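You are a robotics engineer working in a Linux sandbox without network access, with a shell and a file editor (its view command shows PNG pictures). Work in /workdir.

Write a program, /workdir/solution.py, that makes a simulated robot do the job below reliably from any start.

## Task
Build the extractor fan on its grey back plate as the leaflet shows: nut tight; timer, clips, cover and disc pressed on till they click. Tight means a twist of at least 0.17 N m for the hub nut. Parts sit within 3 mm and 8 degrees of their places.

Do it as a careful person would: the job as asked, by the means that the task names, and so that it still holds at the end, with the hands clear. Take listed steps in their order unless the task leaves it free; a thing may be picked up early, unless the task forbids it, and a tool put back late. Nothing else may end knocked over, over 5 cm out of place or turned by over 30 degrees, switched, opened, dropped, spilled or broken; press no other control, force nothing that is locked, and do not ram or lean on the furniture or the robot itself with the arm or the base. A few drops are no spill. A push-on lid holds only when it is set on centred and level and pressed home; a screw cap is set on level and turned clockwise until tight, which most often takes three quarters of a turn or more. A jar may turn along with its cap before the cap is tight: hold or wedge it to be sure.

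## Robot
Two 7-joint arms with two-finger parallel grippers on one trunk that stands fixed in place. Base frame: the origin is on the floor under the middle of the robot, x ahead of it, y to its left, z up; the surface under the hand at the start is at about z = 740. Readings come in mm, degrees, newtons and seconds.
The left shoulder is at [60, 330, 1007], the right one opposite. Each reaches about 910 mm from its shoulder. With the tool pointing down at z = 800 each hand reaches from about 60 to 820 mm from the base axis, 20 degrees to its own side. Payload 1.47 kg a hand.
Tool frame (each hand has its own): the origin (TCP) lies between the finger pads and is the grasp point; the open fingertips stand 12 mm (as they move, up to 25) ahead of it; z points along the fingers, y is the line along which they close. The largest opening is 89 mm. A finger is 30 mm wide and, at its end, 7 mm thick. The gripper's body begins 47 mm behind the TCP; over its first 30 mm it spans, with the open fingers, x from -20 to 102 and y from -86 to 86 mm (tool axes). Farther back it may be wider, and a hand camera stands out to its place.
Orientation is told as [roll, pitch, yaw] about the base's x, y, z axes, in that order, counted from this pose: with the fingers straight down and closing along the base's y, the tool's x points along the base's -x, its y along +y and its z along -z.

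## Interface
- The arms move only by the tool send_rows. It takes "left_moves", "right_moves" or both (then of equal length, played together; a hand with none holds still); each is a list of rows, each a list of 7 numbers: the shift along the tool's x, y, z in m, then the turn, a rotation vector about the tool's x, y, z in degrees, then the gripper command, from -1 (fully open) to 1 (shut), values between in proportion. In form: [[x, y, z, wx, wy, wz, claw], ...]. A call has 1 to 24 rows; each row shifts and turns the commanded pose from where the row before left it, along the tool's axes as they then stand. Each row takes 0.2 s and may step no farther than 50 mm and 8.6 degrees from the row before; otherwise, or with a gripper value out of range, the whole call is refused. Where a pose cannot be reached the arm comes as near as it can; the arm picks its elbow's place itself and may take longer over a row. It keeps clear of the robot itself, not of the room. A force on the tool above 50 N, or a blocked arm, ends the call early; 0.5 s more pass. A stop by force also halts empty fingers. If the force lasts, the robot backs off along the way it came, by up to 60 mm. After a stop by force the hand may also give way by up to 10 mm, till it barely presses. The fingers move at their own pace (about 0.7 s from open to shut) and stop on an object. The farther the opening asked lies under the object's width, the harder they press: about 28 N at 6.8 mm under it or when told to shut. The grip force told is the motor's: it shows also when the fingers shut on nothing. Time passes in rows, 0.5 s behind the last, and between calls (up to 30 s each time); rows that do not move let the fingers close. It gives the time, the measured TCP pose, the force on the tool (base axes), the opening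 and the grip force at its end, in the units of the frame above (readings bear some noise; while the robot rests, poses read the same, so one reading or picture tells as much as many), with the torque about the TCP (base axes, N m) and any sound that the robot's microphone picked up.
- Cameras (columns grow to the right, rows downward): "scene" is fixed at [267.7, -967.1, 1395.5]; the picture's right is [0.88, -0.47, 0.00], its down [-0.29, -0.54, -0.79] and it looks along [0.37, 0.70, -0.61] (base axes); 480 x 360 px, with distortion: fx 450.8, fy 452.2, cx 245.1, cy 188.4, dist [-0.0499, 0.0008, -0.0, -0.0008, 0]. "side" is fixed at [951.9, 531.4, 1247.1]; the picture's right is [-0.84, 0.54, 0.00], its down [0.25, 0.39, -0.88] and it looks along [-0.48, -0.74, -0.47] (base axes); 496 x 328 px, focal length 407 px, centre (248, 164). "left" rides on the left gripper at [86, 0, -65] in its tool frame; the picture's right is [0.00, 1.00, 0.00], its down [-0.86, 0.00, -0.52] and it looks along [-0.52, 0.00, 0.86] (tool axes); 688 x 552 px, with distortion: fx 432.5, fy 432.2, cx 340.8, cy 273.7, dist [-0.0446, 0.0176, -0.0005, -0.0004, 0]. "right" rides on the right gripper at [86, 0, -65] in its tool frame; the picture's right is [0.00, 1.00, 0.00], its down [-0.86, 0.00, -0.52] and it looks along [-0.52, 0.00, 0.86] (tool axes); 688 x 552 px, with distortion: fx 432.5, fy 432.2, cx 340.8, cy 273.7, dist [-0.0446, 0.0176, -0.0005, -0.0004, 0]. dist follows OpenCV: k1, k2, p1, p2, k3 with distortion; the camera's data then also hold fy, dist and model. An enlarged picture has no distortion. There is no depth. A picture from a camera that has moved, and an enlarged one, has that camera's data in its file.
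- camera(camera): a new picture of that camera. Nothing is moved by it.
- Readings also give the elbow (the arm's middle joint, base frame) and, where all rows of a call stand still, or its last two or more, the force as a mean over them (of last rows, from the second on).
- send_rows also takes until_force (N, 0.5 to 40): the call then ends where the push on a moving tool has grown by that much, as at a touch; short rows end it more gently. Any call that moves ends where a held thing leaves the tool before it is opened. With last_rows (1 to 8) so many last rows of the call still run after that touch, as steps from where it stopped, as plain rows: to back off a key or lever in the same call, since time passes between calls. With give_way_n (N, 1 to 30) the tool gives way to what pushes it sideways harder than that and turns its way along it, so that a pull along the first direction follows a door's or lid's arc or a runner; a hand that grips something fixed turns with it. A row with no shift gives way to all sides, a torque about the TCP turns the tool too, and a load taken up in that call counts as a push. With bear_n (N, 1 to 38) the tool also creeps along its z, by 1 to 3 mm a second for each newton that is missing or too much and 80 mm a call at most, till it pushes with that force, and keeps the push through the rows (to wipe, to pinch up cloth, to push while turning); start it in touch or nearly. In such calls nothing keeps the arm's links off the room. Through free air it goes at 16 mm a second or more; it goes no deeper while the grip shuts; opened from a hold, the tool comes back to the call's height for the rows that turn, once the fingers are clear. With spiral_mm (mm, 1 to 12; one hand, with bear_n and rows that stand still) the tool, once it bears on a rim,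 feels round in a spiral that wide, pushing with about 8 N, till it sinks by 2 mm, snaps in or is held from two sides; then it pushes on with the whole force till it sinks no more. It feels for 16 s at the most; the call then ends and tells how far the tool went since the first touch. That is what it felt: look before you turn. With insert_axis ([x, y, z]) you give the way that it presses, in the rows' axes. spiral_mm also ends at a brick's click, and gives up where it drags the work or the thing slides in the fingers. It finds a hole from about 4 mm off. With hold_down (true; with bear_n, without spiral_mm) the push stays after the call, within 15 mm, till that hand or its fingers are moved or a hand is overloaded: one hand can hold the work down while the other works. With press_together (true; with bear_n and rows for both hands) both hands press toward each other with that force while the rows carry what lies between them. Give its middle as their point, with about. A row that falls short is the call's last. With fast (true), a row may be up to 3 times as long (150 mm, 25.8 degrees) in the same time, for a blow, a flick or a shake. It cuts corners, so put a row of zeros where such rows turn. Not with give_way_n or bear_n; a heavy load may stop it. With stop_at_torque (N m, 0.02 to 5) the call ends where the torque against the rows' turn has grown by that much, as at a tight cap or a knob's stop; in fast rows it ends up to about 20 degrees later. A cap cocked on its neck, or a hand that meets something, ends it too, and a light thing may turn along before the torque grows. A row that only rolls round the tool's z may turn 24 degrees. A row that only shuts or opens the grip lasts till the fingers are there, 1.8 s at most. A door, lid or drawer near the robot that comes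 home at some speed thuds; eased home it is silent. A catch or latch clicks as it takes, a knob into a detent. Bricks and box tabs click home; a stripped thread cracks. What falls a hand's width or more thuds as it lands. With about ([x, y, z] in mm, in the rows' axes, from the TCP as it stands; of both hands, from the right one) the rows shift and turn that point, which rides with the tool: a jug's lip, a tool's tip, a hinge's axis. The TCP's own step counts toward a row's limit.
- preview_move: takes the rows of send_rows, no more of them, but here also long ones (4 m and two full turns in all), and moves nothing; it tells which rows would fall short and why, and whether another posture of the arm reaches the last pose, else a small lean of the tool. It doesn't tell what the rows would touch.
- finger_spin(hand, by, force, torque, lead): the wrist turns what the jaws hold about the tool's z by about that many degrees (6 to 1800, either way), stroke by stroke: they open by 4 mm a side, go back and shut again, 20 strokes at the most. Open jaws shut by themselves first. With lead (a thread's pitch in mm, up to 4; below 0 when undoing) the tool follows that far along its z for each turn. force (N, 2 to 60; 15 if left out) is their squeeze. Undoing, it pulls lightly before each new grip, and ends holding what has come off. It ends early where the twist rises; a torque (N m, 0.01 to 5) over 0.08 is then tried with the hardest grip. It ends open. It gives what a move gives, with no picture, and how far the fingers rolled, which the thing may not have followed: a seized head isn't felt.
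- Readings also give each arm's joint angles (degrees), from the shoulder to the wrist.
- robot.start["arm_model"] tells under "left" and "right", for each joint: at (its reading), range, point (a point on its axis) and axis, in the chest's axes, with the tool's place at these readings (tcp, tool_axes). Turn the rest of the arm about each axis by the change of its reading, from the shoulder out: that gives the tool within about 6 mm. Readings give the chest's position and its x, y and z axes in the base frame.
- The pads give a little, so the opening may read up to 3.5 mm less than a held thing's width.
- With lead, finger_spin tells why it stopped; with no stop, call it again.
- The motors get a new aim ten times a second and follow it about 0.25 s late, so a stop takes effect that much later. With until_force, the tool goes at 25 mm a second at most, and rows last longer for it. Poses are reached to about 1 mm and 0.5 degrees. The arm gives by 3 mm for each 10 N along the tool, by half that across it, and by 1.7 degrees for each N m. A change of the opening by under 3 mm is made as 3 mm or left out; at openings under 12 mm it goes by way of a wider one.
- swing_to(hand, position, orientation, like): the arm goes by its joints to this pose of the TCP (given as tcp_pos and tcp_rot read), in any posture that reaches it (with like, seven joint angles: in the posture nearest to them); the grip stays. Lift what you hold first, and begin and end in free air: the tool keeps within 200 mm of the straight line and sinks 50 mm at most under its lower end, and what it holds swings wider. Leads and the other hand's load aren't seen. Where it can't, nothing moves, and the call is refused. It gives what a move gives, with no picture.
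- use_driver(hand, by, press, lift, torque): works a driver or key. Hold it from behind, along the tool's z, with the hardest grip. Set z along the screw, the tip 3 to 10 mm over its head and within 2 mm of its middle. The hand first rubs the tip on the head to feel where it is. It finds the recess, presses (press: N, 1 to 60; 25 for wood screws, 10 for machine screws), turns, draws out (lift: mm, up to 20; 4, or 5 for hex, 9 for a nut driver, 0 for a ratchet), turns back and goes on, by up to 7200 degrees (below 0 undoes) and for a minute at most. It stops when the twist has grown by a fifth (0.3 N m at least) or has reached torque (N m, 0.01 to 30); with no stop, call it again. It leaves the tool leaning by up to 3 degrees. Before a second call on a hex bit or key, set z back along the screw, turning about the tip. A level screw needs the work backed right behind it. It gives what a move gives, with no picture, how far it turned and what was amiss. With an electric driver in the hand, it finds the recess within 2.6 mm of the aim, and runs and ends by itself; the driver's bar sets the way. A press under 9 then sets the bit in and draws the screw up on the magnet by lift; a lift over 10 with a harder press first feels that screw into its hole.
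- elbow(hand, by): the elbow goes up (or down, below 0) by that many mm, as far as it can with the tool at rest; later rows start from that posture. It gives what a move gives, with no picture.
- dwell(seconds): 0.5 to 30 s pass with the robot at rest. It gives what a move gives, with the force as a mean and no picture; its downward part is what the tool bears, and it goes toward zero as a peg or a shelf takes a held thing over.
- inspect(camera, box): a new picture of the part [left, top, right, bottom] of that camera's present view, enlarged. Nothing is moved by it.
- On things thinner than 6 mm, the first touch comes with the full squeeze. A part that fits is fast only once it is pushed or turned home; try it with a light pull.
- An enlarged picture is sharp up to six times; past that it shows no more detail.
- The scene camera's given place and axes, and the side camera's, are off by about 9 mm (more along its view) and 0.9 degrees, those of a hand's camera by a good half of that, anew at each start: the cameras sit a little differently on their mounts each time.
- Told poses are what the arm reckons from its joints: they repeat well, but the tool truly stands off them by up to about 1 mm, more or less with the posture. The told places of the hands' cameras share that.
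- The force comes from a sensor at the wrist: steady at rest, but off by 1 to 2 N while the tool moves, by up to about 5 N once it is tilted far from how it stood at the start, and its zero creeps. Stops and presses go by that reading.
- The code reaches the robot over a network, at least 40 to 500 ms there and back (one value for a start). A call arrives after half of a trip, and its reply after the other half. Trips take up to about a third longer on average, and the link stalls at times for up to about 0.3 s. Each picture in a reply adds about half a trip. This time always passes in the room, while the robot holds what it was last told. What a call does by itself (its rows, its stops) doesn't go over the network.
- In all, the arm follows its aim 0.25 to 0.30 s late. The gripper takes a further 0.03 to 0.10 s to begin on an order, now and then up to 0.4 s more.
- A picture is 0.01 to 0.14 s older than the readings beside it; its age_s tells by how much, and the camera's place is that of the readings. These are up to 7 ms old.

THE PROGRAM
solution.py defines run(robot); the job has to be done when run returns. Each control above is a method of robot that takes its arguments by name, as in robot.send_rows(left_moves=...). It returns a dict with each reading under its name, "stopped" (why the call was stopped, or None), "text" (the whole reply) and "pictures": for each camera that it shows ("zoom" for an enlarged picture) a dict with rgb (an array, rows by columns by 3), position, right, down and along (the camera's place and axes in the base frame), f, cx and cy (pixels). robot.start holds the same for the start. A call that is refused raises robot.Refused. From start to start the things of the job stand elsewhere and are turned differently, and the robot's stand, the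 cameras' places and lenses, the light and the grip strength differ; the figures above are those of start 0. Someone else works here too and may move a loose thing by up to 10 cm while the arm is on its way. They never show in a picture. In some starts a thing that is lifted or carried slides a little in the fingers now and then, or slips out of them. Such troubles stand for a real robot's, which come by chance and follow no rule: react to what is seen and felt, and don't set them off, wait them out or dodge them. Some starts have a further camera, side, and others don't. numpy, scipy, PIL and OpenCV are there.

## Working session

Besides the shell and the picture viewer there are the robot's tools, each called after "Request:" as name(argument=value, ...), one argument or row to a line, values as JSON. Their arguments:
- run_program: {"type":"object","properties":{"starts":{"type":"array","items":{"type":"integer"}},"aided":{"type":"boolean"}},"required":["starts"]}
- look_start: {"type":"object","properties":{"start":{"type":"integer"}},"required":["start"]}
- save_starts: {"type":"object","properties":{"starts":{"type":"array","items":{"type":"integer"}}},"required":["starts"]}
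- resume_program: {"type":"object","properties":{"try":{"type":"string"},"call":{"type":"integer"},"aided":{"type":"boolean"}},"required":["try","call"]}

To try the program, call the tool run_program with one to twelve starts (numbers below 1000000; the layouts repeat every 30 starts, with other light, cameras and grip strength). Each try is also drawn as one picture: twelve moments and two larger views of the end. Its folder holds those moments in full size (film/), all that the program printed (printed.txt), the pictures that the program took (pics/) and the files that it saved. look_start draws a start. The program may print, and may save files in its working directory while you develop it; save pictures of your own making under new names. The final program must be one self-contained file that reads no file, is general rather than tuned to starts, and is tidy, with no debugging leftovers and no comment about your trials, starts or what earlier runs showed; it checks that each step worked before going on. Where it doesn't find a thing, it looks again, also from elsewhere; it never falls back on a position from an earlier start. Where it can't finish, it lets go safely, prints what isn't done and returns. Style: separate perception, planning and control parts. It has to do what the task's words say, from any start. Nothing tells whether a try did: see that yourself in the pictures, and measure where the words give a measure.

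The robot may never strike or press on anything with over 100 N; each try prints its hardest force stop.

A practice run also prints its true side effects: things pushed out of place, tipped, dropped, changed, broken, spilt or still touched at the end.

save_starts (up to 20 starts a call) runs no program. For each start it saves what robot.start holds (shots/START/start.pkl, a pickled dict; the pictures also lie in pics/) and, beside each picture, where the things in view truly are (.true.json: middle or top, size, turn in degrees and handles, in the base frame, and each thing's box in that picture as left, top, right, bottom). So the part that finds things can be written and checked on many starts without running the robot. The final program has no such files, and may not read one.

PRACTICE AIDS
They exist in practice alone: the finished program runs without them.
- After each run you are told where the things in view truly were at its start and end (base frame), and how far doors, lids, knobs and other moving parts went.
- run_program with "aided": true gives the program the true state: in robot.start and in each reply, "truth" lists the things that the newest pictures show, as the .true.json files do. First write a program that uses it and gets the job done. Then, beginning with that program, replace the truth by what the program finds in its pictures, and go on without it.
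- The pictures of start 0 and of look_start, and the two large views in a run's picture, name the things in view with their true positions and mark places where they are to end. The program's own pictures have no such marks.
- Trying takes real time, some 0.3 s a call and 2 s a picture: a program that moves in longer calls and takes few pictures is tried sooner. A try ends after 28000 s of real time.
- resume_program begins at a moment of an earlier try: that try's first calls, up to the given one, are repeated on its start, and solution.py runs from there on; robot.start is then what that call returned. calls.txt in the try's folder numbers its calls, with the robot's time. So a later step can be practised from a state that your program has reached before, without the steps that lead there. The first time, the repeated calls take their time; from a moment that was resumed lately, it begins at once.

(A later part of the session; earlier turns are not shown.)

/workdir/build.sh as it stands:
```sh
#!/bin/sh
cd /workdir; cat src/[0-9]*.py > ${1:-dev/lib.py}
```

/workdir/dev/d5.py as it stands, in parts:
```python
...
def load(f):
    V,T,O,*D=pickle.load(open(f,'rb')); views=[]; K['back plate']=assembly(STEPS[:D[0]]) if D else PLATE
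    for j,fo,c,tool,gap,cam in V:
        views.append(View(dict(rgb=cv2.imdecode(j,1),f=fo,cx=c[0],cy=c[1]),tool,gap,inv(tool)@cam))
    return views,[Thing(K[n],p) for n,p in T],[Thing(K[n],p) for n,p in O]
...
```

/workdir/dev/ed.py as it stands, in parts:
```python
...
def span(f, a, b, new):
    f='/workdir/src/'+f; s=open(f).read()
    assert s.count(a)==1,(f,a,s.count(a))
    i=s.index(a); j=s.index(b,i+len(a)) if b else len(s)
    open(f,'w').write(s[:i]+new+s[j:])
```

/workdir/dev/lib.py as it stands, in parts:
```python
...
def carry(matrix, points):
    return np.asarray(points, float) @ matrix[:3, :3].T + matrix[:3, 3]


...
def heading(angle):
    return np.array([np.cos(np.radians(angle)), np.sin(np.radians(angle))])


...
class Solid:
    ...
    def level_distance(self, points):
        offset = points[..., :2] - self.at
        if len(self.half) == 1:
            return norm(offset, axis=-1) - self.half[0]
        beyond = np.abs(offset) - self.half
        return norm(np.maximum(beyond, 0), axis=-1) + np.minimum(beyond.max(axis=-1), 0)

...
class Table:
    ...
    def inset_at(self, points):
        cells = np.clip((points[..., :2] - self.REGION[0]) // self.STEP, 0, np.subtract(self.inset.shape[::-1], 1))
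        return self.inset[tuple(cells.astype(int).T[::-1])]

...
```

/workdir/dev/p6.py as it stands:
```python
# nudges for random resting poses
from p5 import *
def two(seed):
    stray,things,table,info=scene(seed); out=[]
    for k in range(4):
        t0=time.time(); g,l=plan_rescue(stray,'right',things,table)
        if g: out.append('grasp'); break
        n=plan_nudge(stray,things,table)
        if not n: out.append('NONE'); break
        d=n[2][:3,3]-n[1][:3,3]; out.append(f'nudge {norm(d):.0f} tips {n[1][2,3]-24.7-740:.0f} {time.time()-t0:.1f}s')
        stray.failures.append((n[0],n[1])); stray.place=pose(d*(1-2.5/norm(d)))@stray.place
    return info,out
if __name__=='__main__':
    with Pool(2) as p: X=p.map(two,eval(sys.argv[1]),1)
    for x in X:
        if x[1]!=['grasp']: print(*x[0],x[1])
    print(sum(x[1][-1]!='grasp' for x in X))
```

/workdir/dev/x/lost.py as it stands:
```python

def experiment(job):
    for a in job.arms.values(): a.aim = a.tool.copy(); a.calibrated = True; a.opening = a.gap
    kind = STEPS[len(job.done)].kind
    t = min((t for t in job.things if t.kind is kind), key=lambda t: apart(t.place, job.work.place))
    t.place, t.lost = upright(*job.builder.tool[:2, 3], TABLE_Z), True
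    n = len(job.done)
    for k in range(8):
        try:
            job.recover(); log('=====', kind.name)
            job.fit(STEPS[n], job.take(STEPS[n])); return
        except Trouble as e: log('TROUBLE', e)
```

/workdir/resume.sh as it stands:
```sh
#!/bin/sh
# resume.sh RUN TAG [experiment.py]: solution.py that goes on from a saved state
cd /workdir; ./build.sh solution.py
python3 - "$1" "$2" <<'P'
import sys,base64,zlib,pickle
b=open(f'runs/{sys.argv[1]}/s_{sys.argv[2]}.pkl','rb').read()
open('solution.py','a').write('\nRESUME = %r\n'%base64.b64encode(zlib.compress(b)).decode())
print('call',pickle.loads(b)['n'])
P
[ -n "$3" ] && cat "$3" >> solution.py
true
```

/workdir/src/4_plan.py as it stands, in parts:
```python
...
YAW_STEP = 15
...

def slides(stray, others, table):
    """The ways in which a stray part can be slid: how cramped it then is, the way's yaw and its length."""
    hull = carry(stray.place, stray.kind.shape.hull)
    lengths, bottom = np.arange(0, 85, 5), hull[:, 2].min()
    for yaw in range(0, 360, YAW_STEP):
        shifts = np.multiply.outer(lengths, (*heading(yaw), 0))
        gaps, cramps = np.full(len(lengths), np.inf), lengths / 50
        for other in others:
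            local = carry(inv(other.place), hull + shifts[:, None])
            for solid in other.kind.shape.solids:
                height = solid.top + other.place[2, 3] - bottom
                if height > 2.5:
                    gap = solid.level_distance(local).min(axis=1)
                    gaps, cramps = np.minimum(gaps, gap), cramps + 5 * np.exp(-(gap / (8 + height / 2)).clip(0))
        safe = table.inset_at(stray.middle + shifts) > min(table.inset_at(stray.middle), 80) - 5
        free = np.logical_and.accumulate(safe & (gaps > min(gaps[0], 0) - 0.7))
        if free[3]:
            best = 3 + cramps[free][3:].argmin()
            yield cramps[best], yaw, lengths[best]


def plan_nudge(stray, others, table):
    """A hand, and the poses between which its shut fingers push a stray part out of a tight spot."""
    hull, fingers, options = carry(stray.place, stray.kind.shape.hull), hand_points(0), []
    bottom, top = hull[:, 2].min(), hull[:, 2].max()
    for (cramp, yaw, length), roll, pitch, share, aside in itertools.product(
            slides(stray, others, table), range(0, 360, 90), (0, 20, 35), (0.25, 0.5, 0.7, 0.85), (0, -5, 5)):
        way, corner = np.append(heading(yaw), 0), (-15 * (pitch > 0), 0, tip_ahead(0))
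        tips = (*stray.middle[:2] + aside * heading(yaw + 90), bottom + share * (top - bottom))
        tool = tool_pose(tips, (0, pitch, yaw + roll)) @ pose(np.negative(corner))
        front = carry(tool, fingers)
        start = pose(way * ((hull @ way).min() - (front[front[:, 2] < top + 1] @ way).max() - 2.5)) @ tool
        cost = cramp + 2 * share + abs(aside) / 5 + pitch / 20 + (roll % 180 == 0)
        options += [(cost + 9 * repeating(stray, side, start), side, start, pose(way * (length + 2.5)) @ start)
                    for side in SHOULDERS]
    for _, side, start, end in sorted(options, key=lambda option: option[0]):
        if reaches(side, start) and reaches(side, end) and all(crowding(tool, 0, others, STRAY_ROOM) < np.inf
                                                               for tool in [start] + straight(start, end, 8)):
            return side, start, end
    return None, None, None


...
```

```bash
cd /workdir && ./rec.sh 053 | fold -w 230; grep -A8 "^nudge" runs/053_start3/log.txt | cut -c1-190; ./resume.sh 051_start11 4_382 dev/x/lost.py
```

```text
## /workdir/runs/053_start3 
 g[(675,-196,780,0.46),(672,-194,763,0.45)] g[(677,-178,766,0.66),(673,-179,763,0.46)] C[(676,-178,767,L151,0.73),(675,-180,757,L84,0.51)]k4 NUDGE(right [681, -218, 795, 660, -139, 795]) g[(673,-173,740,0.4),(671,-191,781,0.58)] C
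[(672,-173,763,L172,0.67),(672,-174,768,L154,0.42)]k7 R(left c10.1 w44 s12 lean112 pitch24) g[(437,-45,754,0.78),(431,-40,769,0.63)] C[(436,-46,755,L89,0.73),(426,-36,765,L159,0.52)]k10 R(right c1.0 w44 s12 lean19 pitch57) g[(428,
-36,740,0.77),(428,-35,740,0.84)] C[(428,-35,739,L2,0.76),(432,-33,771,L138,0.34)]k13 |timer@474 end@524
nudge right [ 681.56 -218.76  795.04  142.8  -109.58    0.  ] [ 660.21 -139.07  795.04  142.8  -109.58    0.  ]
   . 285.0 r [ 681.4 -218.6  849.3] [  0.2  -0.2 104.9] F [ 0.  -0.4  0.5] T 0.01 g 0.0 19.9 j [ 17  38 -10  83   7  60  81]
   . 286.0 r [ 681.3 -218.9  853.8] [  0.1  -0.2 104.9] F [ 0.  -0.4  0.5] T 0.01 g 0.0 20.8 j [ 17  38 -10  82   7  60  81]
   . 289.0 r [ 681.3 -218.7  795.4] [ -0.1   0.1 104.9] F [ 0.  -0.7  0.4] T 0.01 g 0.0 20.6 j [ 17  43 -10  85   8  53  81]
   . 293.1 r [ 660.  -138.3  795.4] [ -0.1   0.2 104.9] F [ 0.  -0.2  0.6] T 0.01 g 0.0 20.5 j [24 42 -9 86  7 52 89]
   . 294.5 r [ 659.7 -137.7  850.6] [ -0.2   0.2 104.9] F [-0.1 -0.5  0.1] T 0.01 g 0.0 20.9 j [25 38 -9 84  6 59 89]
   . 299.8 r [ 526.9 -263.4 1009.5] [  -0.1   31.1 -172.1] F [-0.3 -0.5  0.6] T 0.04 g 88.8 0.0 j [ 28 -21 -19 142 -14  27  11]
   . 300.9 r [ 527.1 -263.3 1009.8] [  -0.1   31.1 -172.1] F [-0.3 -0.6  0.5] T 0.05 g 88.8 0.1 j [ 28 -21 -19 142 -14  27  11]
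refit back plate [ 0.63 -0.29 -0.15  0.    0.   -0.  ] 0.55
call 382
```

Request:
resume_program(
  try="051_start11",
  call=393,
)

```text
start 11: the program ran to its end; ended at 1613 s after 261 calls; force stops 0; side effects: none; picture: runs/054_start11/film.png
truly, at the start (base frame, mm): fan back plate middle [495.0, -254.0, 755.0], turned -90.0 degrees; motor mount middle [314.0, 123.0, 745.0], turned -3.0 degrees; motor mount middle [318.0, -232.0, 745.0], turned -78.0 degrees; motor mount middle [595.0, -89.0, 745.0], turned -135.0 degrees; fan motor middle [669.0, -269.0, 773.0], turned 24.0 degrees; impeller middle [505.0, 104.0, 753.0], turned -47.0 degrees; draught shutter middle [432.0, -95.0, 750.0], turned -165.0 degrees; capacitor middle [658.0, -49.0, 760.0], turned -101.0 degrees; push clip middle [672.0, 118.0, 747.0], turned -150.0 degrees; push clip middle [313.0, -64.0, 747.0], turned -79.0 degrees; push clip middle [406.0, -7.0, 747.0], turned -112.0 degrees; hub nut middle [357.0, 90.0, 746.0], turned 33.0 degrees; timer module middle [378.0, 177.0, 752.0], turned -3.0 degrees; grille cover middle [566.0, -519.0, 791.0], turned 147.0 degrees; trim disc middle [327.0, -343.0, 749.0], turned -177.0 degrees
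truly, at the end (base frame, mm): fan back plate middle [517.0, -219.0, 755.0], turned -121.0 degrees; motor mount middle [314.0, 123.0, 745.0], turned -3.0 degrees; motor mount middle [496.0, -253.0, 749.0], turned 18.0 degrees; motor mount middle [557.0, -220.0, 749.0], turned 119.0 degrees; fan motor middle [669.0, -269.0, 773.0], turned 24.0 degrees; impeller middle [505.0, 104.0, 753.0], turned -47.0 degrees; draught shutter middle [549.0, -165.0, 754.0], turned 60.0 degrees; capacitor middle [524.0, -302.0, 764.0], turned 25.0 degrees; push clip middle [672.0, 118.0, 747.0], turned -150.0 degrees; push clip middle [313.0, -64.0, 747.0], turned -79.0 degrees; push clip middle [406.0, -7.0, 747.0], turned -112.0 degrees; hub nut middle [357.0, 90.0, 746.0], turned 33.0 degrees; timer module middle [442.0, -255.0, 756.0], turned 59.0 degrees; grille cover middle [566.0, -519.0, 791.0], turned 147.0 degrees; trim disc middle [327.0, -343.0, 749.0], turned -177.0 degrees
```

```bash
cd /workdir && ./rec.sh 054 | fold -w 230; grep -A8 "^nudge" runs/054_start11/log.txt | cut -c1-230; grep "^moved\|^refit back" runs/054_start11/log.txt; ls runs/054_start11/*.jpg
```

```text
## /workdir/runs/054_start11 
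 g[(518,-166,750,0.8),(526,-163,756,0.54)] C[(529,-166,751,L88,0.66),(524,-174,751,L91,0.48)]k3 NUDGE(left [507, -175, 779, 562, -144, 779]) g[(572,-142,752,0.7),(580,-148,756,0.54)] C[(583,-144,751,L90,0.68),(578,-151,748,L89,0.3
4)]k6 NUDGE(right [561, -143, 779, 608, -143, 779]) g[(617,-146,749,0.75),(626,-143,756,0.66)] C[(626,-151,752,L90,0.65),(625,-141,752,L92,0.4)]k9 NUDGE(right [638, -139, 780, 614, -153, 780]) g[(617,-148,757,0.55),(610,-147,750,0
.54)] C[(618,-153,751,L90,0.68),(615,-144,759,L114,0.34)]k12 NUDGE(right [600, -142, 779, 636, -164, 779]) !!a part does not come to stand!! g[(645,-168,756,0.54),(642,-171,747,0.52)] C[(646,-173,750,L89,0.66),(646,-165,760,L114,0
.38)]k15 NUDGE(right [658, -161, 778, 635, -174, 778]) g[(620,-177,750,0.72),(628,-178,756,0.65)] C[(629,-183,750,L90,0.72),(623,-179,754,L66,0.27)]k18 NUDGE(right [641, -170, 778, 622, -181, 778]) g[(609,-183,750,0.82),(624,-176,
758,0.5)] C[(617,-190,751,L90,0.83)]k21 NUDGE(right [625, -174, 779, 610, -190, 779]) g[(605,-187,750,0.82),(610,-186,744,0.44)] C[(613,-195,751,L90,0.83),(604,-198,751,L89,0.27)]k24 R(right c6.2 w16 s6 lean32 pitch57) !!a part do
es not come to stand!! g[(612,-100,739,0.76),(612,-99,737,0.79)] C[(611,-100,739,L0,0.86),(614,-105,742,L32,0.34)]k27 |mount@1569 end@1613
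nudge left [ 507.96 -175.49  779.46  155.88  -90.      0.  ] [ 562.09 -144.24  779.46  155.88  -90.      0.  ]
   . 997.0 r [ 300.8 -440.5 1061.3] [  -0.1   -0.1 -179.8] F [ 0.4  1.2 -0.2] T 0.0 g 88.9 0.0 j [ -9 -43 -11 137  -7  86 -16]
   . 1003.2 l [ 508.5 -175.2  834.9] [  0.1   0.2 120.1] F [-0.7  0.1  0.6] T -0.01 g 0.0 22.8 j [ 53  50  -8  66   7  65 -15]
   . 1004.9 l [ 508.5 -175.7  798.8] [  0.1   0.1 120.1] F [-1.   0.1  0.7] T -0.02 g 0.0 22.5 j [ 53  52  -7  67   7  61 -15]
   . 1006.5 l [ 508.4 -175.2  779.7] [  0.1   0.1 120.1] F [-0.8  0.2  0.9] T -0.02 g 0.0 22.6 j [ 53  54  -7  68   7  59 -15]
   . 1010.3 l [ 559.7 -145.5  779.5] [  0.1   0.1 120.2] F [-0.5  0.1  0.7] T -0.02 g 0.0 22.6 j [ 47  58  -7  61   7  62 -19] stopped in row 13 (left hand): the force on the tool changed by as much as was asked; the commanded pos
   . 1012.0 l [ 559.6 -145.8  834.6] [  0.1   0.1 120.1] F [-1.2  0.2  0. ] T -0.02 g 0.0 22.8 j [ 47  54  -7  58   6  68 -19]
   . 1017.6 l [ 301.   399.7 1062.8] [ -0.3   0.3 179.8] F [-1.  -0.2  0.4] T -0.01 g 0.0 22.5 j [ 17 -50 -20 138 -16  90   4]
   . 1021.8 r [ 412.9 -253.4 1009.6] [   0.    30.7 -167.8] F [-0.8  3.   1.8] T -0.25 g 88.9 0.1 j [  6 -46   6 160   8  36  -6]
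--
nudge right [ 561.4  -143.93  779.79  127.28 -127.28   -0.  ] [ 608.9  -143.93  779.79  127.28 -127.28   -0.  ]
   . 1083.0 r [ 561.8 -143.7  834.6] [-0.1 -0.2 89.8] F [0.3 1.1 0.4] T 0.0 g 0.0 18.6 j [ 15  22   6 112  -3  46 112]
   . 1084.7 r [ 561.3 -143.5  798.8] [-0.1 -0.2 89.9] F [0.3 1.  0.4] T 0.0 g 0.0 18.7 j [ 15  25   6 113  -3  42 113]
   . 1086.5 r [ 562.1 -143.1  780. ] [-0.1 -0.2 89.9] F [0.2 1.2 0.4] T -0.01 g 0.0 19.3 j [ 15  28   5 113  -4  39 113]
   . 1089.3 r [ 608.7 -143.7  780.2] [ 0.  -0.2 89.9] F [-0.9  0.4  1.2] T -0.03 g 0.0 18.7 j [ 13  35   6 101  -5  44 112]
   . 1091.0 r [ 608.  -143.2  834.7] [ 0.  -0.2 89.9] F [0.2 1.  0.2] T -0.01 g 0.0 19.3 j [ 13  29   6 100  -4  51 111]
   . 1097.3 r [ 452.8 -223.3 1010.4] [  -0.1   30.8 -165. ] F [-0.8  3.3  1.8] T -0.27 g 88.9 0.0 j [ 24 -35  -9 153 -10  31   8]
   . 1098.7 r [ 453.  -223.3 1010.4] [  -0.1   30.8 -165. ] F [-0.8  3.1  1.8] T -0.26 g 88.9 0.1 j [ 24 -35  -9 153 -10  31   8]
refit back plate [-7.76  5.19 -0.02  0.    0.    2.65] 0.13
--
nudge right [ 638.71 -139.28  780.54   90.    155.88    0.  ] [ 614.9  -153.03  780.54   90.    155.88    0.  ]
   . 1156.1 r [ 638.8 -137.8  836. ] [  0.1  -0.1 -60. ] F [0.6 1.3 0.6] T -0.01 g 0.0 22.1 j [  22   35   -4   91    3   54 -103]
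   . 1157.8 r [ 639.2 -140.3  800. ] [  0.1   0.  -60.1] F [0.4 1.3 0.5] T 0.0 g 0.0 22.7 j [  22   38   -5   92    4   50 -104]
   . 1159.1 r [ 639.1 -140.2  800.1] [  0.1   0.  -60.1] F [0.4 1.2 0.5] T -0.01 g 0.0 22.9 j [  22   38   -5   92    4   50 -104]
   . 1160.8 r [ 638.3 -138.7  780.5] [  0.1   0.  -60.1] F [0.3 1.3 0.5] T -0.01 g 0.0 23.2 j [  22   40   -5   93    4   48 -104]
   . 1162.9 r [ 623.9 -148.   782.3] [  0.    0.1 -60. ] F [0.5 1.4 2.3] T -0.01 g 0.0 22.8 j [  22   37   -4   97    4   46 -105] stopped in row 6 (right hand): the force on the tool changed by as much as was asked; the commanded
   . 1164.6 r [ 623.7 -148.   835.8] [ -0.1   0.2 -60. ] F [0.5 1.1 0.1] T -0.01 g 0.0 22.5 j [  22   32   -4   96    3   53 -104]
   . 1170.6 r [ 484.2 -213.4 1010.2] [   0.1   31.  -164.6] F [-0.7  3.3  1.9] T -0.27 g 88.9 0.1 j [  8 -27   7 148   6  28  -5]
   . 1171.9 r [ 484.3 -213.3 1010.1] [   0.1   31.  -164.5] F [-0.7  3.5  2.1] T -0.29 g 88.9 0.1 j [  9 -27   7 148   6  28  -5]
--
nudge right [ 600.14 -142.95  779.33  155.88   90.      0.  ] [ 636.95 -164.2   779.33  155.88   90.      0.  ]
   . 1225.1 r [ 599.6 -143.1  833.9] [  -0.1    0.1 -120.1] F [0.5 1.2 0.6] T -0.01 g 0.0 22.5 j [ 16  28   3 102  -2  50 -40]
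   . 1226.8 r [ 599.5 -142.8  798.5] [  -0.1    0.1 -120.1] F [0.4 1.2 0.6] T 0.0 g 0.0 22.5 j [ 18  31   1 103   0  46 -40]
   . 1228.6 r [ 599.8 -143.   780.1] [  -0.1    0.1 -120.1] F [0.4 1.4 0.5] T -0.01 g 0.0 22.7 j [ 18  33   1 104  -1  43 -40]
   . 1231.2 r [ 636.6 -164.1  779.8] [  -0.2    0.1 -120.1] F [-0.4  1.8  0.9] T 0.0 g 0.0 22.3 j [ 15  38   1  95   0  47 -44]
   . 1233.0 r [ 635.4 -164.   835.2] [  -0.1    0.1 -120.1] F [0.3 1.2 0.5] T 0.0 g 0.0 23.0 j [ 15  33   1  94   0  53 -44]
TROUBLE a part does not come to stand
   . 1236.6 r [ 477.9 -215.  1010.2] [   0.1   30.8 -164.5] F [-0.7  3.4  2. ] T -0.28 g 88.9 0.0 j [  9 -28   7 149   6  29  -5]
   . 1237.9 r [ 478.1 -214.9 1010.2] [   0.1   30.7 -164.4] F [-0.8  3.3  2. ] T -0.27 g 88.9 0.1 j [  9 -28   7 149   6  29  -5]
--
nudge right [ 658.92 -161.11  778.55  155.88  -90.      0.  ] [ 635.1  -174.86  778.55  155.88  -90.      0.  ]
   . 1290.8 r [ 659.  -160.7  833.2] [  0.   -0.2 120. ] F [0.1 1.2 0.4] T -0.02 g 0.0 22.7 j [  5  38  13  87 -10  56  81]
   . 1292.5 r [ 658.3 -160.4  797.9] [ -0.1  -0.2 120.1] F [0.1 1.3 0.5] T -0.01 g 0.0 22.5 j [  6  41  13  88 -10  52  82]
   . 1293.8 r [ 659.2 -161.4  797.4] [ -0.1  -0.2 120. ] F [0.1 1.2 0.6] T -0.02 g 0.0 22.1 j [  6  41  12  88 -10  52  82]
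   . 1295.5 r [ 658.4 -160.8  778.1] [ -0.1  -0.2 120. ] F [0.  1.3 0.7] T -0.01 g 0.0 22.8 j [  6  43  12  88 -10  50  82]
   . 1297.5 r [ 635.8 -174.6  779.6] [  0.1   0.1 120. ] F [1.5 1.5 2.7] T 0.0 g 0.0 22.5 j [  5  38  12  96 -10  47  82]
   . 1299.2 r [ 635.1 -174.8  834.2] [  0.2   0.  120.1] F [0.1 1.2 0.5] T -0.01 g 0.0 22.1 j [ 5 33 13 95 -9 53 80]
   . 1303.9 r [ 500.8 -218.2 1009.7] [   0.2   30.9 -165.9] F [-1.2  3.2  1.8] T -0.27 g 88.9 0.1 j [ 11 -24   3 145   2  28  -1]
   . 1305.2 r [ 500.8 -218.1 1009.6] [   0.2   30.9 -165.9] F [-1.   3.2  1.9] T -0.26 g 88.9 0.2 j [ 11 -24   3 145   2  28  -1]
--
nudge right [ 641.69 -170.59  778.78   90.    155.88    0.  ] [ 622.2  -181.84  778.78   90.    155.88    0.  ]
   . 1362.2 r [ 641.7 -170.1  833.6] [  0.1  -0.1 -60. ] F [0.5 1.2 0.5] T -0.01 g 0.0 20.9 j [   8   34    9   93   -7   53 -100]
   . 1363.9 r [ 641.6 -170.2  797.8] [  0.1  -0.1 -60. ] F [0.5 1.2 0.5] T 0.0 g 0.0 20.3 j [   8   37    9   94   -7   49 -100]
   . 1365.6 r [ 641.9 -170.2  778.3] [  0.1  -0.1 -60.1] F [0.5 1.2 0.5] T -0.02 g 0.0 20.7 j [   8   39    9   94   -8   47 -100]
   . 1367.5 r [ 622.9 -181.4  779.8] [  0.3  -0.1 -60.1] F [1.7 1.6 2.4] T 0.0 g 0.0 20.4 j [   7   35    9  101   -8   44 -100]
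   . 1369.2 r [ 622.8 -180.5  834.4] [  0.2  -0.1 -60.1] F [0.5 1.4 0.1] T -0.02 g 0.0 21.3 j [   6   30   10   99   -7   51 -101]
   . 1374.6 r [ 487.6 -224.8 1009.6] [  -0.2   31.1 -166. ] F [-0.6  3.4  1.8] T -0.29 g 88.9 0.1 j [ -5 -28  19 147  18  29 -14]
   . 1376.0 r [ 487.7 -224.7 1009.6] [  -0.2   31.1 -165.9] F [-0.8  3.4  2. ] T -0.28 g 88.9 0.0 j [ -5 -28  19 147  18  29 -14]
refit back plate [ 6.94 -4.81  0.32  0.    0.   -2.42] 0.44
--
nudge right [ 625.99 -174.17  779.15  166.3   -68.88    0.  ] [ 610.08 -190.08  779.15  166.3   -68.88    0.  ]
   . 1424.6 r [ 626.6 -173.3  834.1] [  0.2   0.3 135. ] F [0.4 1.4 0.3] T 0.0 g 0.0 22.4 j [ -1  32  20  97 -14  53  69]
   . 1426.2 r [ 626.3 -174.2  799. ] [ -0.3   0.2 135.1] F [0.2 1.5 0.3] T 0.0 g 0.0 23.0 j [ -1  35  19  99 -14  48  70]
   . 1427.9 r [ 626.  -173.5  779. ] [ -0.2   0.2 135.1] F [0.3 1.4 0.5] T 0.0 g 0.0 22.3 j [  0  37  18  99 -15  46  70]
   . 1429.8 r [ 616.8 -185.1  781.6] [ -0.2   0.1 135.1] F [0.2 1.3 0.5] T -0.01 g 0.0 21.7 j [ -1  35  18 102 -15  45  69] stopped in row 5 (right hand): the force on the tool changed by as much as was asked; the commanded pose n
   . 1431.5 r [ 616.6 -185.2  836.3] [ -0.2   0.1 135.1] F [0.1 1.1 0.3] T -0.01 g 0.0 22.8 j [ -2  30  19 101 -12  51  67]
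   . 1436.3 r [ 479.1 -227.5 1009.2] [   0.    30.9 -166.3] F [-0.8  3.6  1.8] T -0.31 g 88.9 0.1 j [  7 -29   7 149   7  29  -5]
   . 1437.7 r [ 479.1 -227.4 1009.7] [   0.    30.9 -166.4] F [-0.9  3.5  1.9] T -0.3 g 88.9 0.0 j [  7 -29   7 149   7  29  -5]
refit back plate [ 0.31 -1.21 -0.49  0.    0.    0.95] 0.5
refit back plate [-0.92  1.22 -0.32  0.    0.   -0.18] 0.54
refit back plate [ 1.09 -6.48  0.16  0.    0.   -3.3 ] 0.11
moved back plate [ 490.87 -213.96  739.77   -0.     -0.   -100.34] 0.56
refit back plate [-7.76  5.19 -0.02  0.    0.    2.65] 0.13
moved back plate [ 522.85 -202.56  739.7    -0.     -0.   -111.03] 0.5
refit back plate [ 4.15 -4.87 -0.33  0.    0.    0.94] 0.5
refit back plate [-6.86  5.31  0.18  0.    0.   -2.28] 0.18
moved back plate [ 539.71 -209.28  739.59   -0.     -0.   -118.81] 0.49
refit back plate [ 7.59 -4.08  0.87  0.    0.   -1.65] 0.26
moved back plate [ 525.95 -214.83  740.07   -0.     -0.   -119.9 ] 0.49
refit back plate [ 6.94 -4.81  0.32  0.    0.   -2.42] 0.44
refit back plate [ 0.31 -1.21 -0.49  0.    0.    0.95] 0.5
refit back plate [-0.13 -0.18 -0.29  0.    0.    0.09] 0.5
refit back plate [ 1.5  -0.57  0.25  0.    0.    0.12] 0.52
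refit back plate [-0.77  0.69 -0.16  0.    0.    0.05] 0.53
runs/054_start11/k001_refit_plate.jpg
runs/054_start11/k002_search_mount.jpg
runs/054_start11/k003_closer_mount.jpg
runs/054_start11/k004_refit_plate.jpg
runs/054_start11/k005_search_mount.jpg
runs/054_start11/k006_closer_mount.jpg
runs/054_start11/k007_refit_plate.jpg
runs/054_start11/k008_search_mount.jpg
runs/054_start11/k009_closer_mount.jpg
runs/054_start11/k010_refit_plate.jpg
runs/054_start11/k011_search_mount.jpg
runs/054_start11/k012_closer_mount.jpg
runs/054_start11/k013_refit_plate.jpg
runs/054_start11/k014_search_mount.jpg
runs/054_start11/k015_closer_mount.jpg
runs/054_start11/k016_refit_plate.jpg
runs/054_start11/k017_search_mount.jpg
runs/054_start11/k018_closer_mount.jpg
runs/054_start11/k019_refit_plate.jpg
runs/054_start11/k020_search_mount.jpg
runs/054_start11/k021_closer_mount.jpg
runs/054_start11/k022_refit_plate.jpg
runs/054_start11/k023_search_mount.jpg
runs/054_start11/k024_closer_mount.jpg
runs/054_start11/k025_refit_plate.jpg
runs/054_start11/k026_search_mount.jpg
runs/054_start11/k027_closer_mount.jpg
runs/054_start11/k028_refit_mount.jpg
runs/054_start11/k029_held_mount.jpg
runs/054_start11/k030_refit_plate.jpg
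runs/054_start11/k031_refit_plate.jpg
runs/054_start11/k032_seated_mount.jpg
```

```bash
cd /workdir/runs/054_start11 && python3 - <<'P'
import cv2,numpy as np
ims=[cv2.imread(f) for f in ['k003_closer_mount.jpg','k006_closer_mount.jpg','k009_closer_mount.jpg','k012_closer_mount.jpg']]
cv2.imwrite('/workdir/pics/m.png',np.vstack([cv2.resize(i,(1400,380)) for i in ims]))
P
```

```text
(no output)
```

View /workdir/pics/m.png

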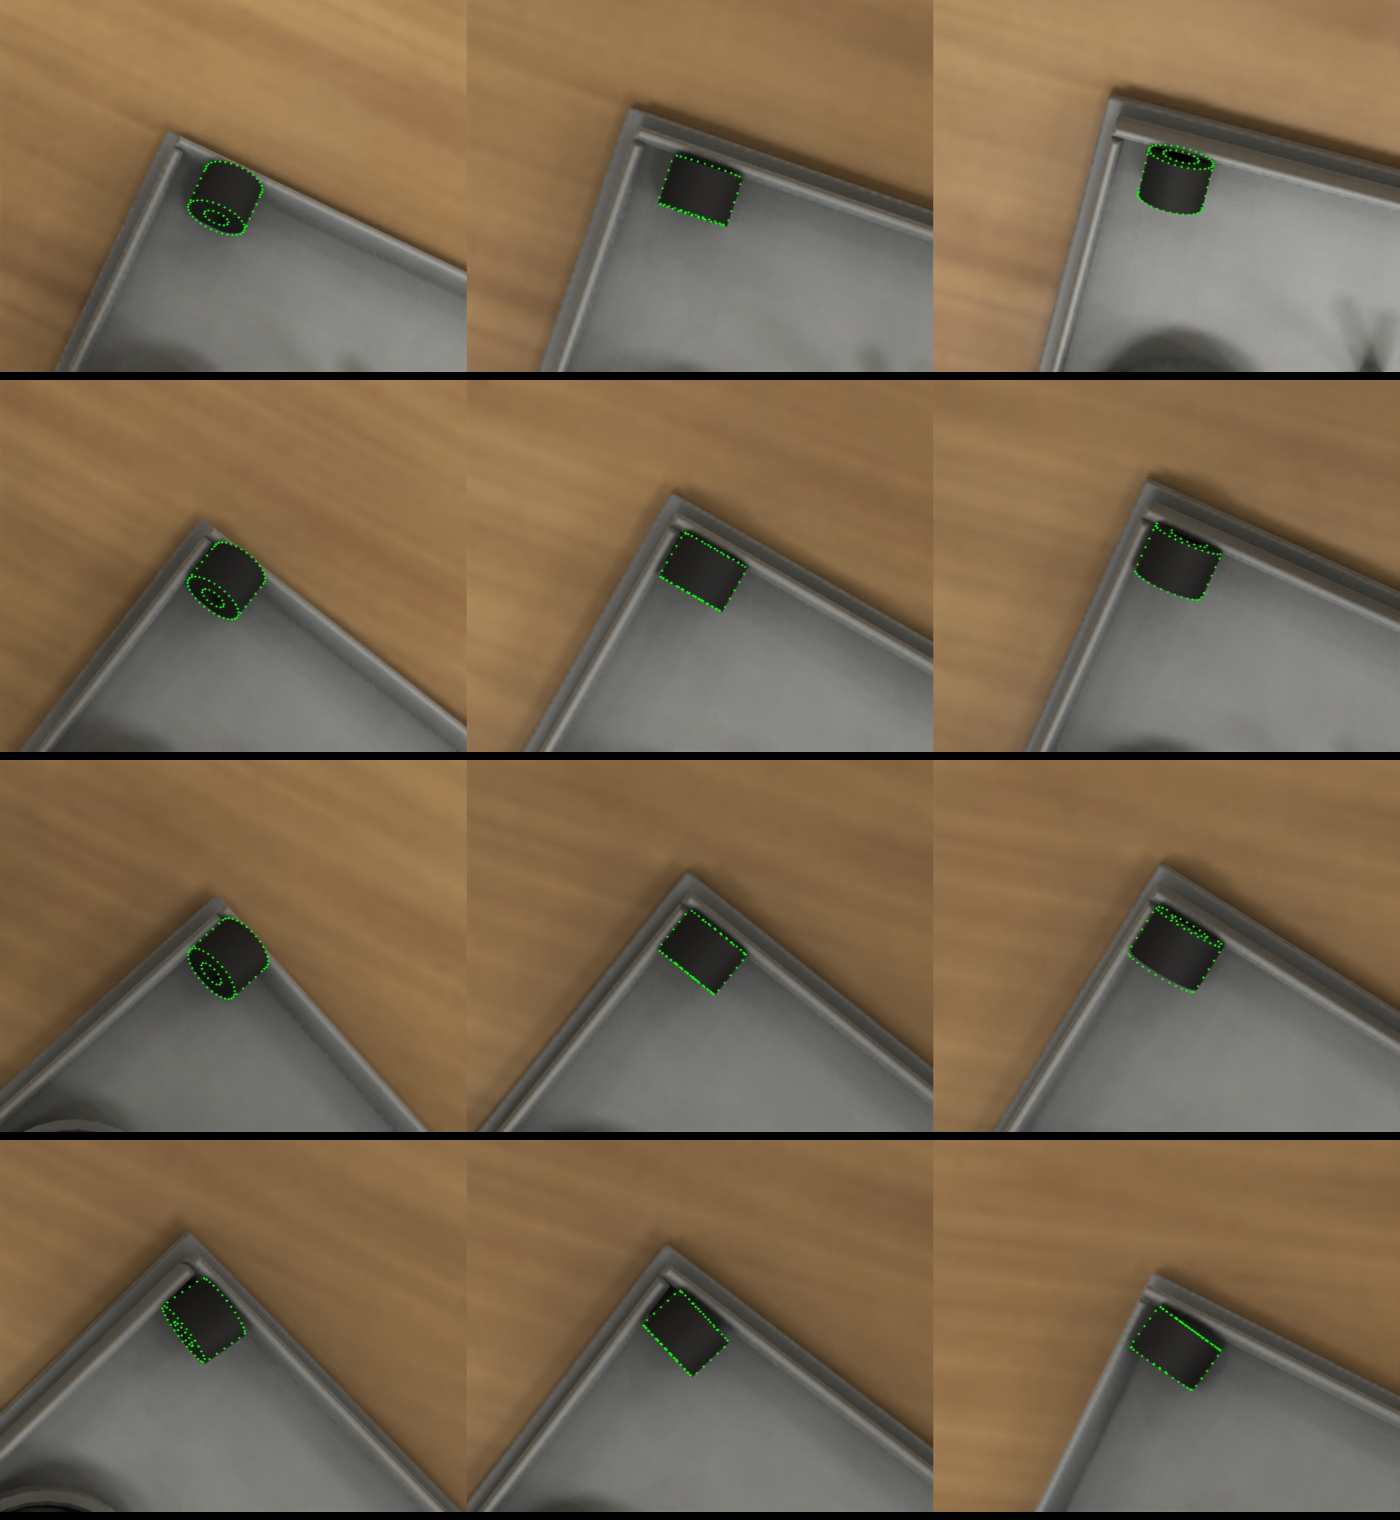

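```bash
cd /workdir && python3 - <<'P'
import sys; sys.path.insert(0,'dev'); from ed import *
span('4_plan.py','def slides(stray, others, table):','def plan_nudge','''def slides(stray, others, table):
    """The ways in which a stray part can be slid: how cramped it then is, the way's yaw and its length."""
    outline = np.vstack([stray.middle, carry(stray.place, stray.kind.shape.hull)])
    lengths, bottom = np.arange(0, 85, 5), outline[:, 2].min()
    for yaw in range(0, 360, YAW_STEP):
        way = outline + np.multiply.outer(lengths, (*heading(yaw), 0))[:, None]
        free, cramps = table.inset_at(way[:, 0]) > min(table.inset_at(stray.middle), 80) - 5, lengths / 50
        for other in others:
            local = carry(inv(other.place), way)
            for solid in other.kind.shape.solids:
                height = solid.top + other.place[2, 3] - bottom
                if height > 2.5:
                    gaps = solid.level_distance(local)
                    free &= (gaps.min(axis=1) > 2) | (gaps[:, 0] > gaps[0, 0] - 0.3)
                    cramps += 5 * np.exp(-gaps.min(axis=1).clip(0) / (8 + height / 2))
        free = np.logical_and.accumulate(free)
        if free[3]:
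            best = 3 + cramps[free][3:].argmin()
            yield cramps[best], yaw, lengths[best]


''')
P
./build.sh; (cd dev && time python3 p6.py "[2,6,12,17,39,45,53,56,62,68,69,79,84,88,91,96]"); ./resume.sh 051_start11 4_382 dev/x/lost.py
```

```text
call 382multiprocessing.pool.RemoteTraceback: 
"""
Traceback (most recent call last):
  File "/workdir/dev/p6.py", line 10, in two
    d=n[2][:3,3]-n[1][:3,3]; out.append(f'nudge {norm(d):.0f} tips {n[1][2,3]-24.7-740:.0f} {time.time()-t0:.1f}s')
      ~~~~^^^^^^
TypeError: 'NoneType' object is not subscriptable
"""

The above exception was the direct cause of the following exception:

Traceback (most recent call last):
  File "/workdir/dev/p6.py", line 14, in <module>
    with Pool(2) as p: X=p.map(two,eval(sys.argv[1]),1)
                         ~~~~~^^^^^^^^^^^^^^^^^^^^^^^^^
TypeError: 'NoneType' object is not subscriptable

real	0m59.067s
user	1m56.196s
sys	0m0.085s
```

Request:
resume_program(
  try="051_start11",
  call=393,
)

```text
start 11: the program ran to its end; ended at 1255 s after 131 calls; force stops 0; side effects: none; picture: runs/055_start11/film.png
truly, at the start (base frame, mm): fan back plate middle [495.0, -254.0, 755.0], turned -90.0 degrees; motor mount middle [314.0, 123.0, 745.0], turned -3.0 degrees; motor mount middle [318.0, -232.0, 745.0], turned -78.0 degrees; motor mount middle [595.0, -89.0, 745.0], turned -135.0 degrees; fan motor middle [669.0, -269.0, 773.0], turned 24.0 degrees; impeller middle [505.0, 104.0, 753.0], turned -47.0 degrees; draught shutter middle [432.0, -95.0, 750.0], turned -165.0 degrees; capacitor middle [658.0, -49.0, 760.0], turned -101.0 degrees; push clip middle [672.0, 118.0, 747.0], turned -150.0 degrees; push clip middle [313.0, -64.0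, 747.0], turned -79.0 degrees; push clip middle [406.0, -7.0, 747.0], turned -112.0 degrees; hub nut middle [357.0, 90.0, 746.0], turned 33.0 degrees; timer module middle [378.0, 177.0, 752.0], turned -3.0 degrees; grille cover middle [566.0, -519.0, 791.0], turned 147.0 degrees; trim disc middle [327.0, -343.0, 749.0], turned -177.0 degrees
truly, at the end (base frame, mm): fan back plate middle [444.0, -255.0, 755.0], turned -91.0 degrees; motor mount middle [314.0, 123.0, 745.0], turned -3.0 degrees; motor mount middle [443.0, -295.0, 749.0], turned 48.0 degrees; motor mount middle [479.0, -235.0, 749.0], turned -172.0 degrees; fan motor middle [669.0, -269.0, 773.0], turned 24.0 degrees; impeller middle [505.0, 104.0, 753.0], turned -47.0 degrees; draught shutter middle [446.0, -193.0, 754.0], turned 89.0 degrees; capacitor middle [493.0, -324.0, 764.0], turned 55.0 degrees; push clip middle [313.0, -64.0, 747.0], turned -79.0 degrees; push clip middle [406.0, -7.0, 747.0], turned -112.0 degrees; hub nut middle [357.0, 90.0, 746.0], turned 33.0 degrees; timer module middle [398.0, -324.0, 756.0], turned 89.0 degrees; grille cover middle [566.0, -519.0, 791.0], turned 147.0 degrees; trim disc middle [327.0, -343.0, 749.0], turned -177.0 degrees
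```

```bash
cd /workdir && ./rec.sh 055 | fold -w 230; grep "^moved\|^refit back" runs/055_start11/log.txt; python3 -c "
import pickle;d=pickle.load(open('runs/051_start11/s_4_382.pkl','rb'));print([p[:3,3] for n,p in d['things'] if 'plate' in n])"; sed -i 's/if not n: /if not n[0]: /' dev/p6.py dev/p7.py;  (cd dev && time python3 p6.py "[2,6,12,17,39,45,53,56,62,68,69,79,84,88,91,96]")
```

```text
## /workdir/runs/055_start11 
 g[(518,-165,750,0.73),(517,-166,761,0.7)] C[(529,-166,750,L89,0.73),(524,-174,751,L91,0.48)]k3 NUDGE(right [533, -149, 778, 522, -168, 778]) g[(512,-176,750,0.82),(519,-181,744,0.55)] C[(522,-177,751,L90,0.69),(522,-177,749,L48,0
.34)]k6 NUDGE(left [531, -163, 779, 518, -175, 779]) g[(506,-183,750,0.88),(443,-294,752,0.53)] C[(516,-184,751,L90,0.72)]k9 R(left c5.8 w16 s6 lean32 pitch57) g[(512,-98,739,0.76),(512,-97,738,0.78)] C[(512,-98,739,L2,0.72),(513,
-104,743,L38,0.3)]k12 |mount@1211 end@1254
refit back plate [-0.96  0.84 -0.34  0.    0.   -0.22] 0.54
refit back plate [ 6.54 -5.41 -0.2   0.    0.   -0.78] 0.52
refit back plate [ 2.95 -2.29  0.26  0.    0.   -0.3 ] 0.52
refit back plate [ 0.28  0.22 -0.13  0.    0.    0.02] 0.52
refit back plate [ 0.35 -1.33  0.5   0.    0.    0.24] 0.5
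refit back plate [-0.23  0.95 -0.2   0.    0.   -0.04] 0.52
[array([ 451.38117524, -246.07998826,  740.06183719])]
2 25 5 mount up [ 79. -90.] ['nudge 82 tips 9 2.9s', 'grasp']
6 13 8 clip lie [-94. -99.] ['nudge 58 tips 8 1.3s', 'nudge 18 tips 7 6.0s', 'NONE']
12 18 5 mount down [-78. -71.] ['nudge 82 tips 17 7.7s', 'grasp']
17 22 0 capacitor lie [-71. -25.] ['nudge 73 tips 26 4.5s', 'grasp']
39 29 8 clip lie [42. 58.] ['nudge 18 tips 18 4.2s', 'grasp']
45 27 8 clip lie [43. 28.] ['nudge 47 tips 12 7.2s', 'nudge 18 tips 20 3.8s', 'nudge 18 tips 20 4.2s', 'nudge 18 tips 20 4.2s']
53 22 3 mount lie [-42.  95.] ['nudge 82 tips 8 1.5s', 'grasp']
56 11 9 clip lie [120.  49.] ['nudge 72 tips 8 3.4s', 'grasp']
62 13 8 clip lie [-119.  -85.] ['nudge 42 tips 16 4.5s', 'grasp']
68 14 7 clip lie [43. 28.] ['nudge 27 tips 14 6.8s', 'grasp']
69 1 8 clip lie [79. 10.] ['nudge 18 tips 15 4.0s', 'nudge 18 tips 14 5.4s', 'nudge 82 tips 20 6.4s', 'grasp']
79 3 11 nut down [ 106. -102.] ['NONE']
84 19 9 clip lie [-19.  59.] ['nudge 57 tips 8 3.9s', 'grasp']
88 15 4 mount lie [-110.  -29.] ['nudge 83 tips 8 4.5s', 'grasp']
91 22 5 mount lie [ 18. -68.] ['nudge 22 tips 15 3.7s', 'grasp']
96 24 9 clip lie [-67.  69.] ['nudge 18 tips 14 3.1s', 'grasp']
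3
real	1m9.130s
user	2m13.773s
sys	0m0.067s
```

```bash
cd /workdir && ./build.sh solution.py
```

```text
(no output)
```

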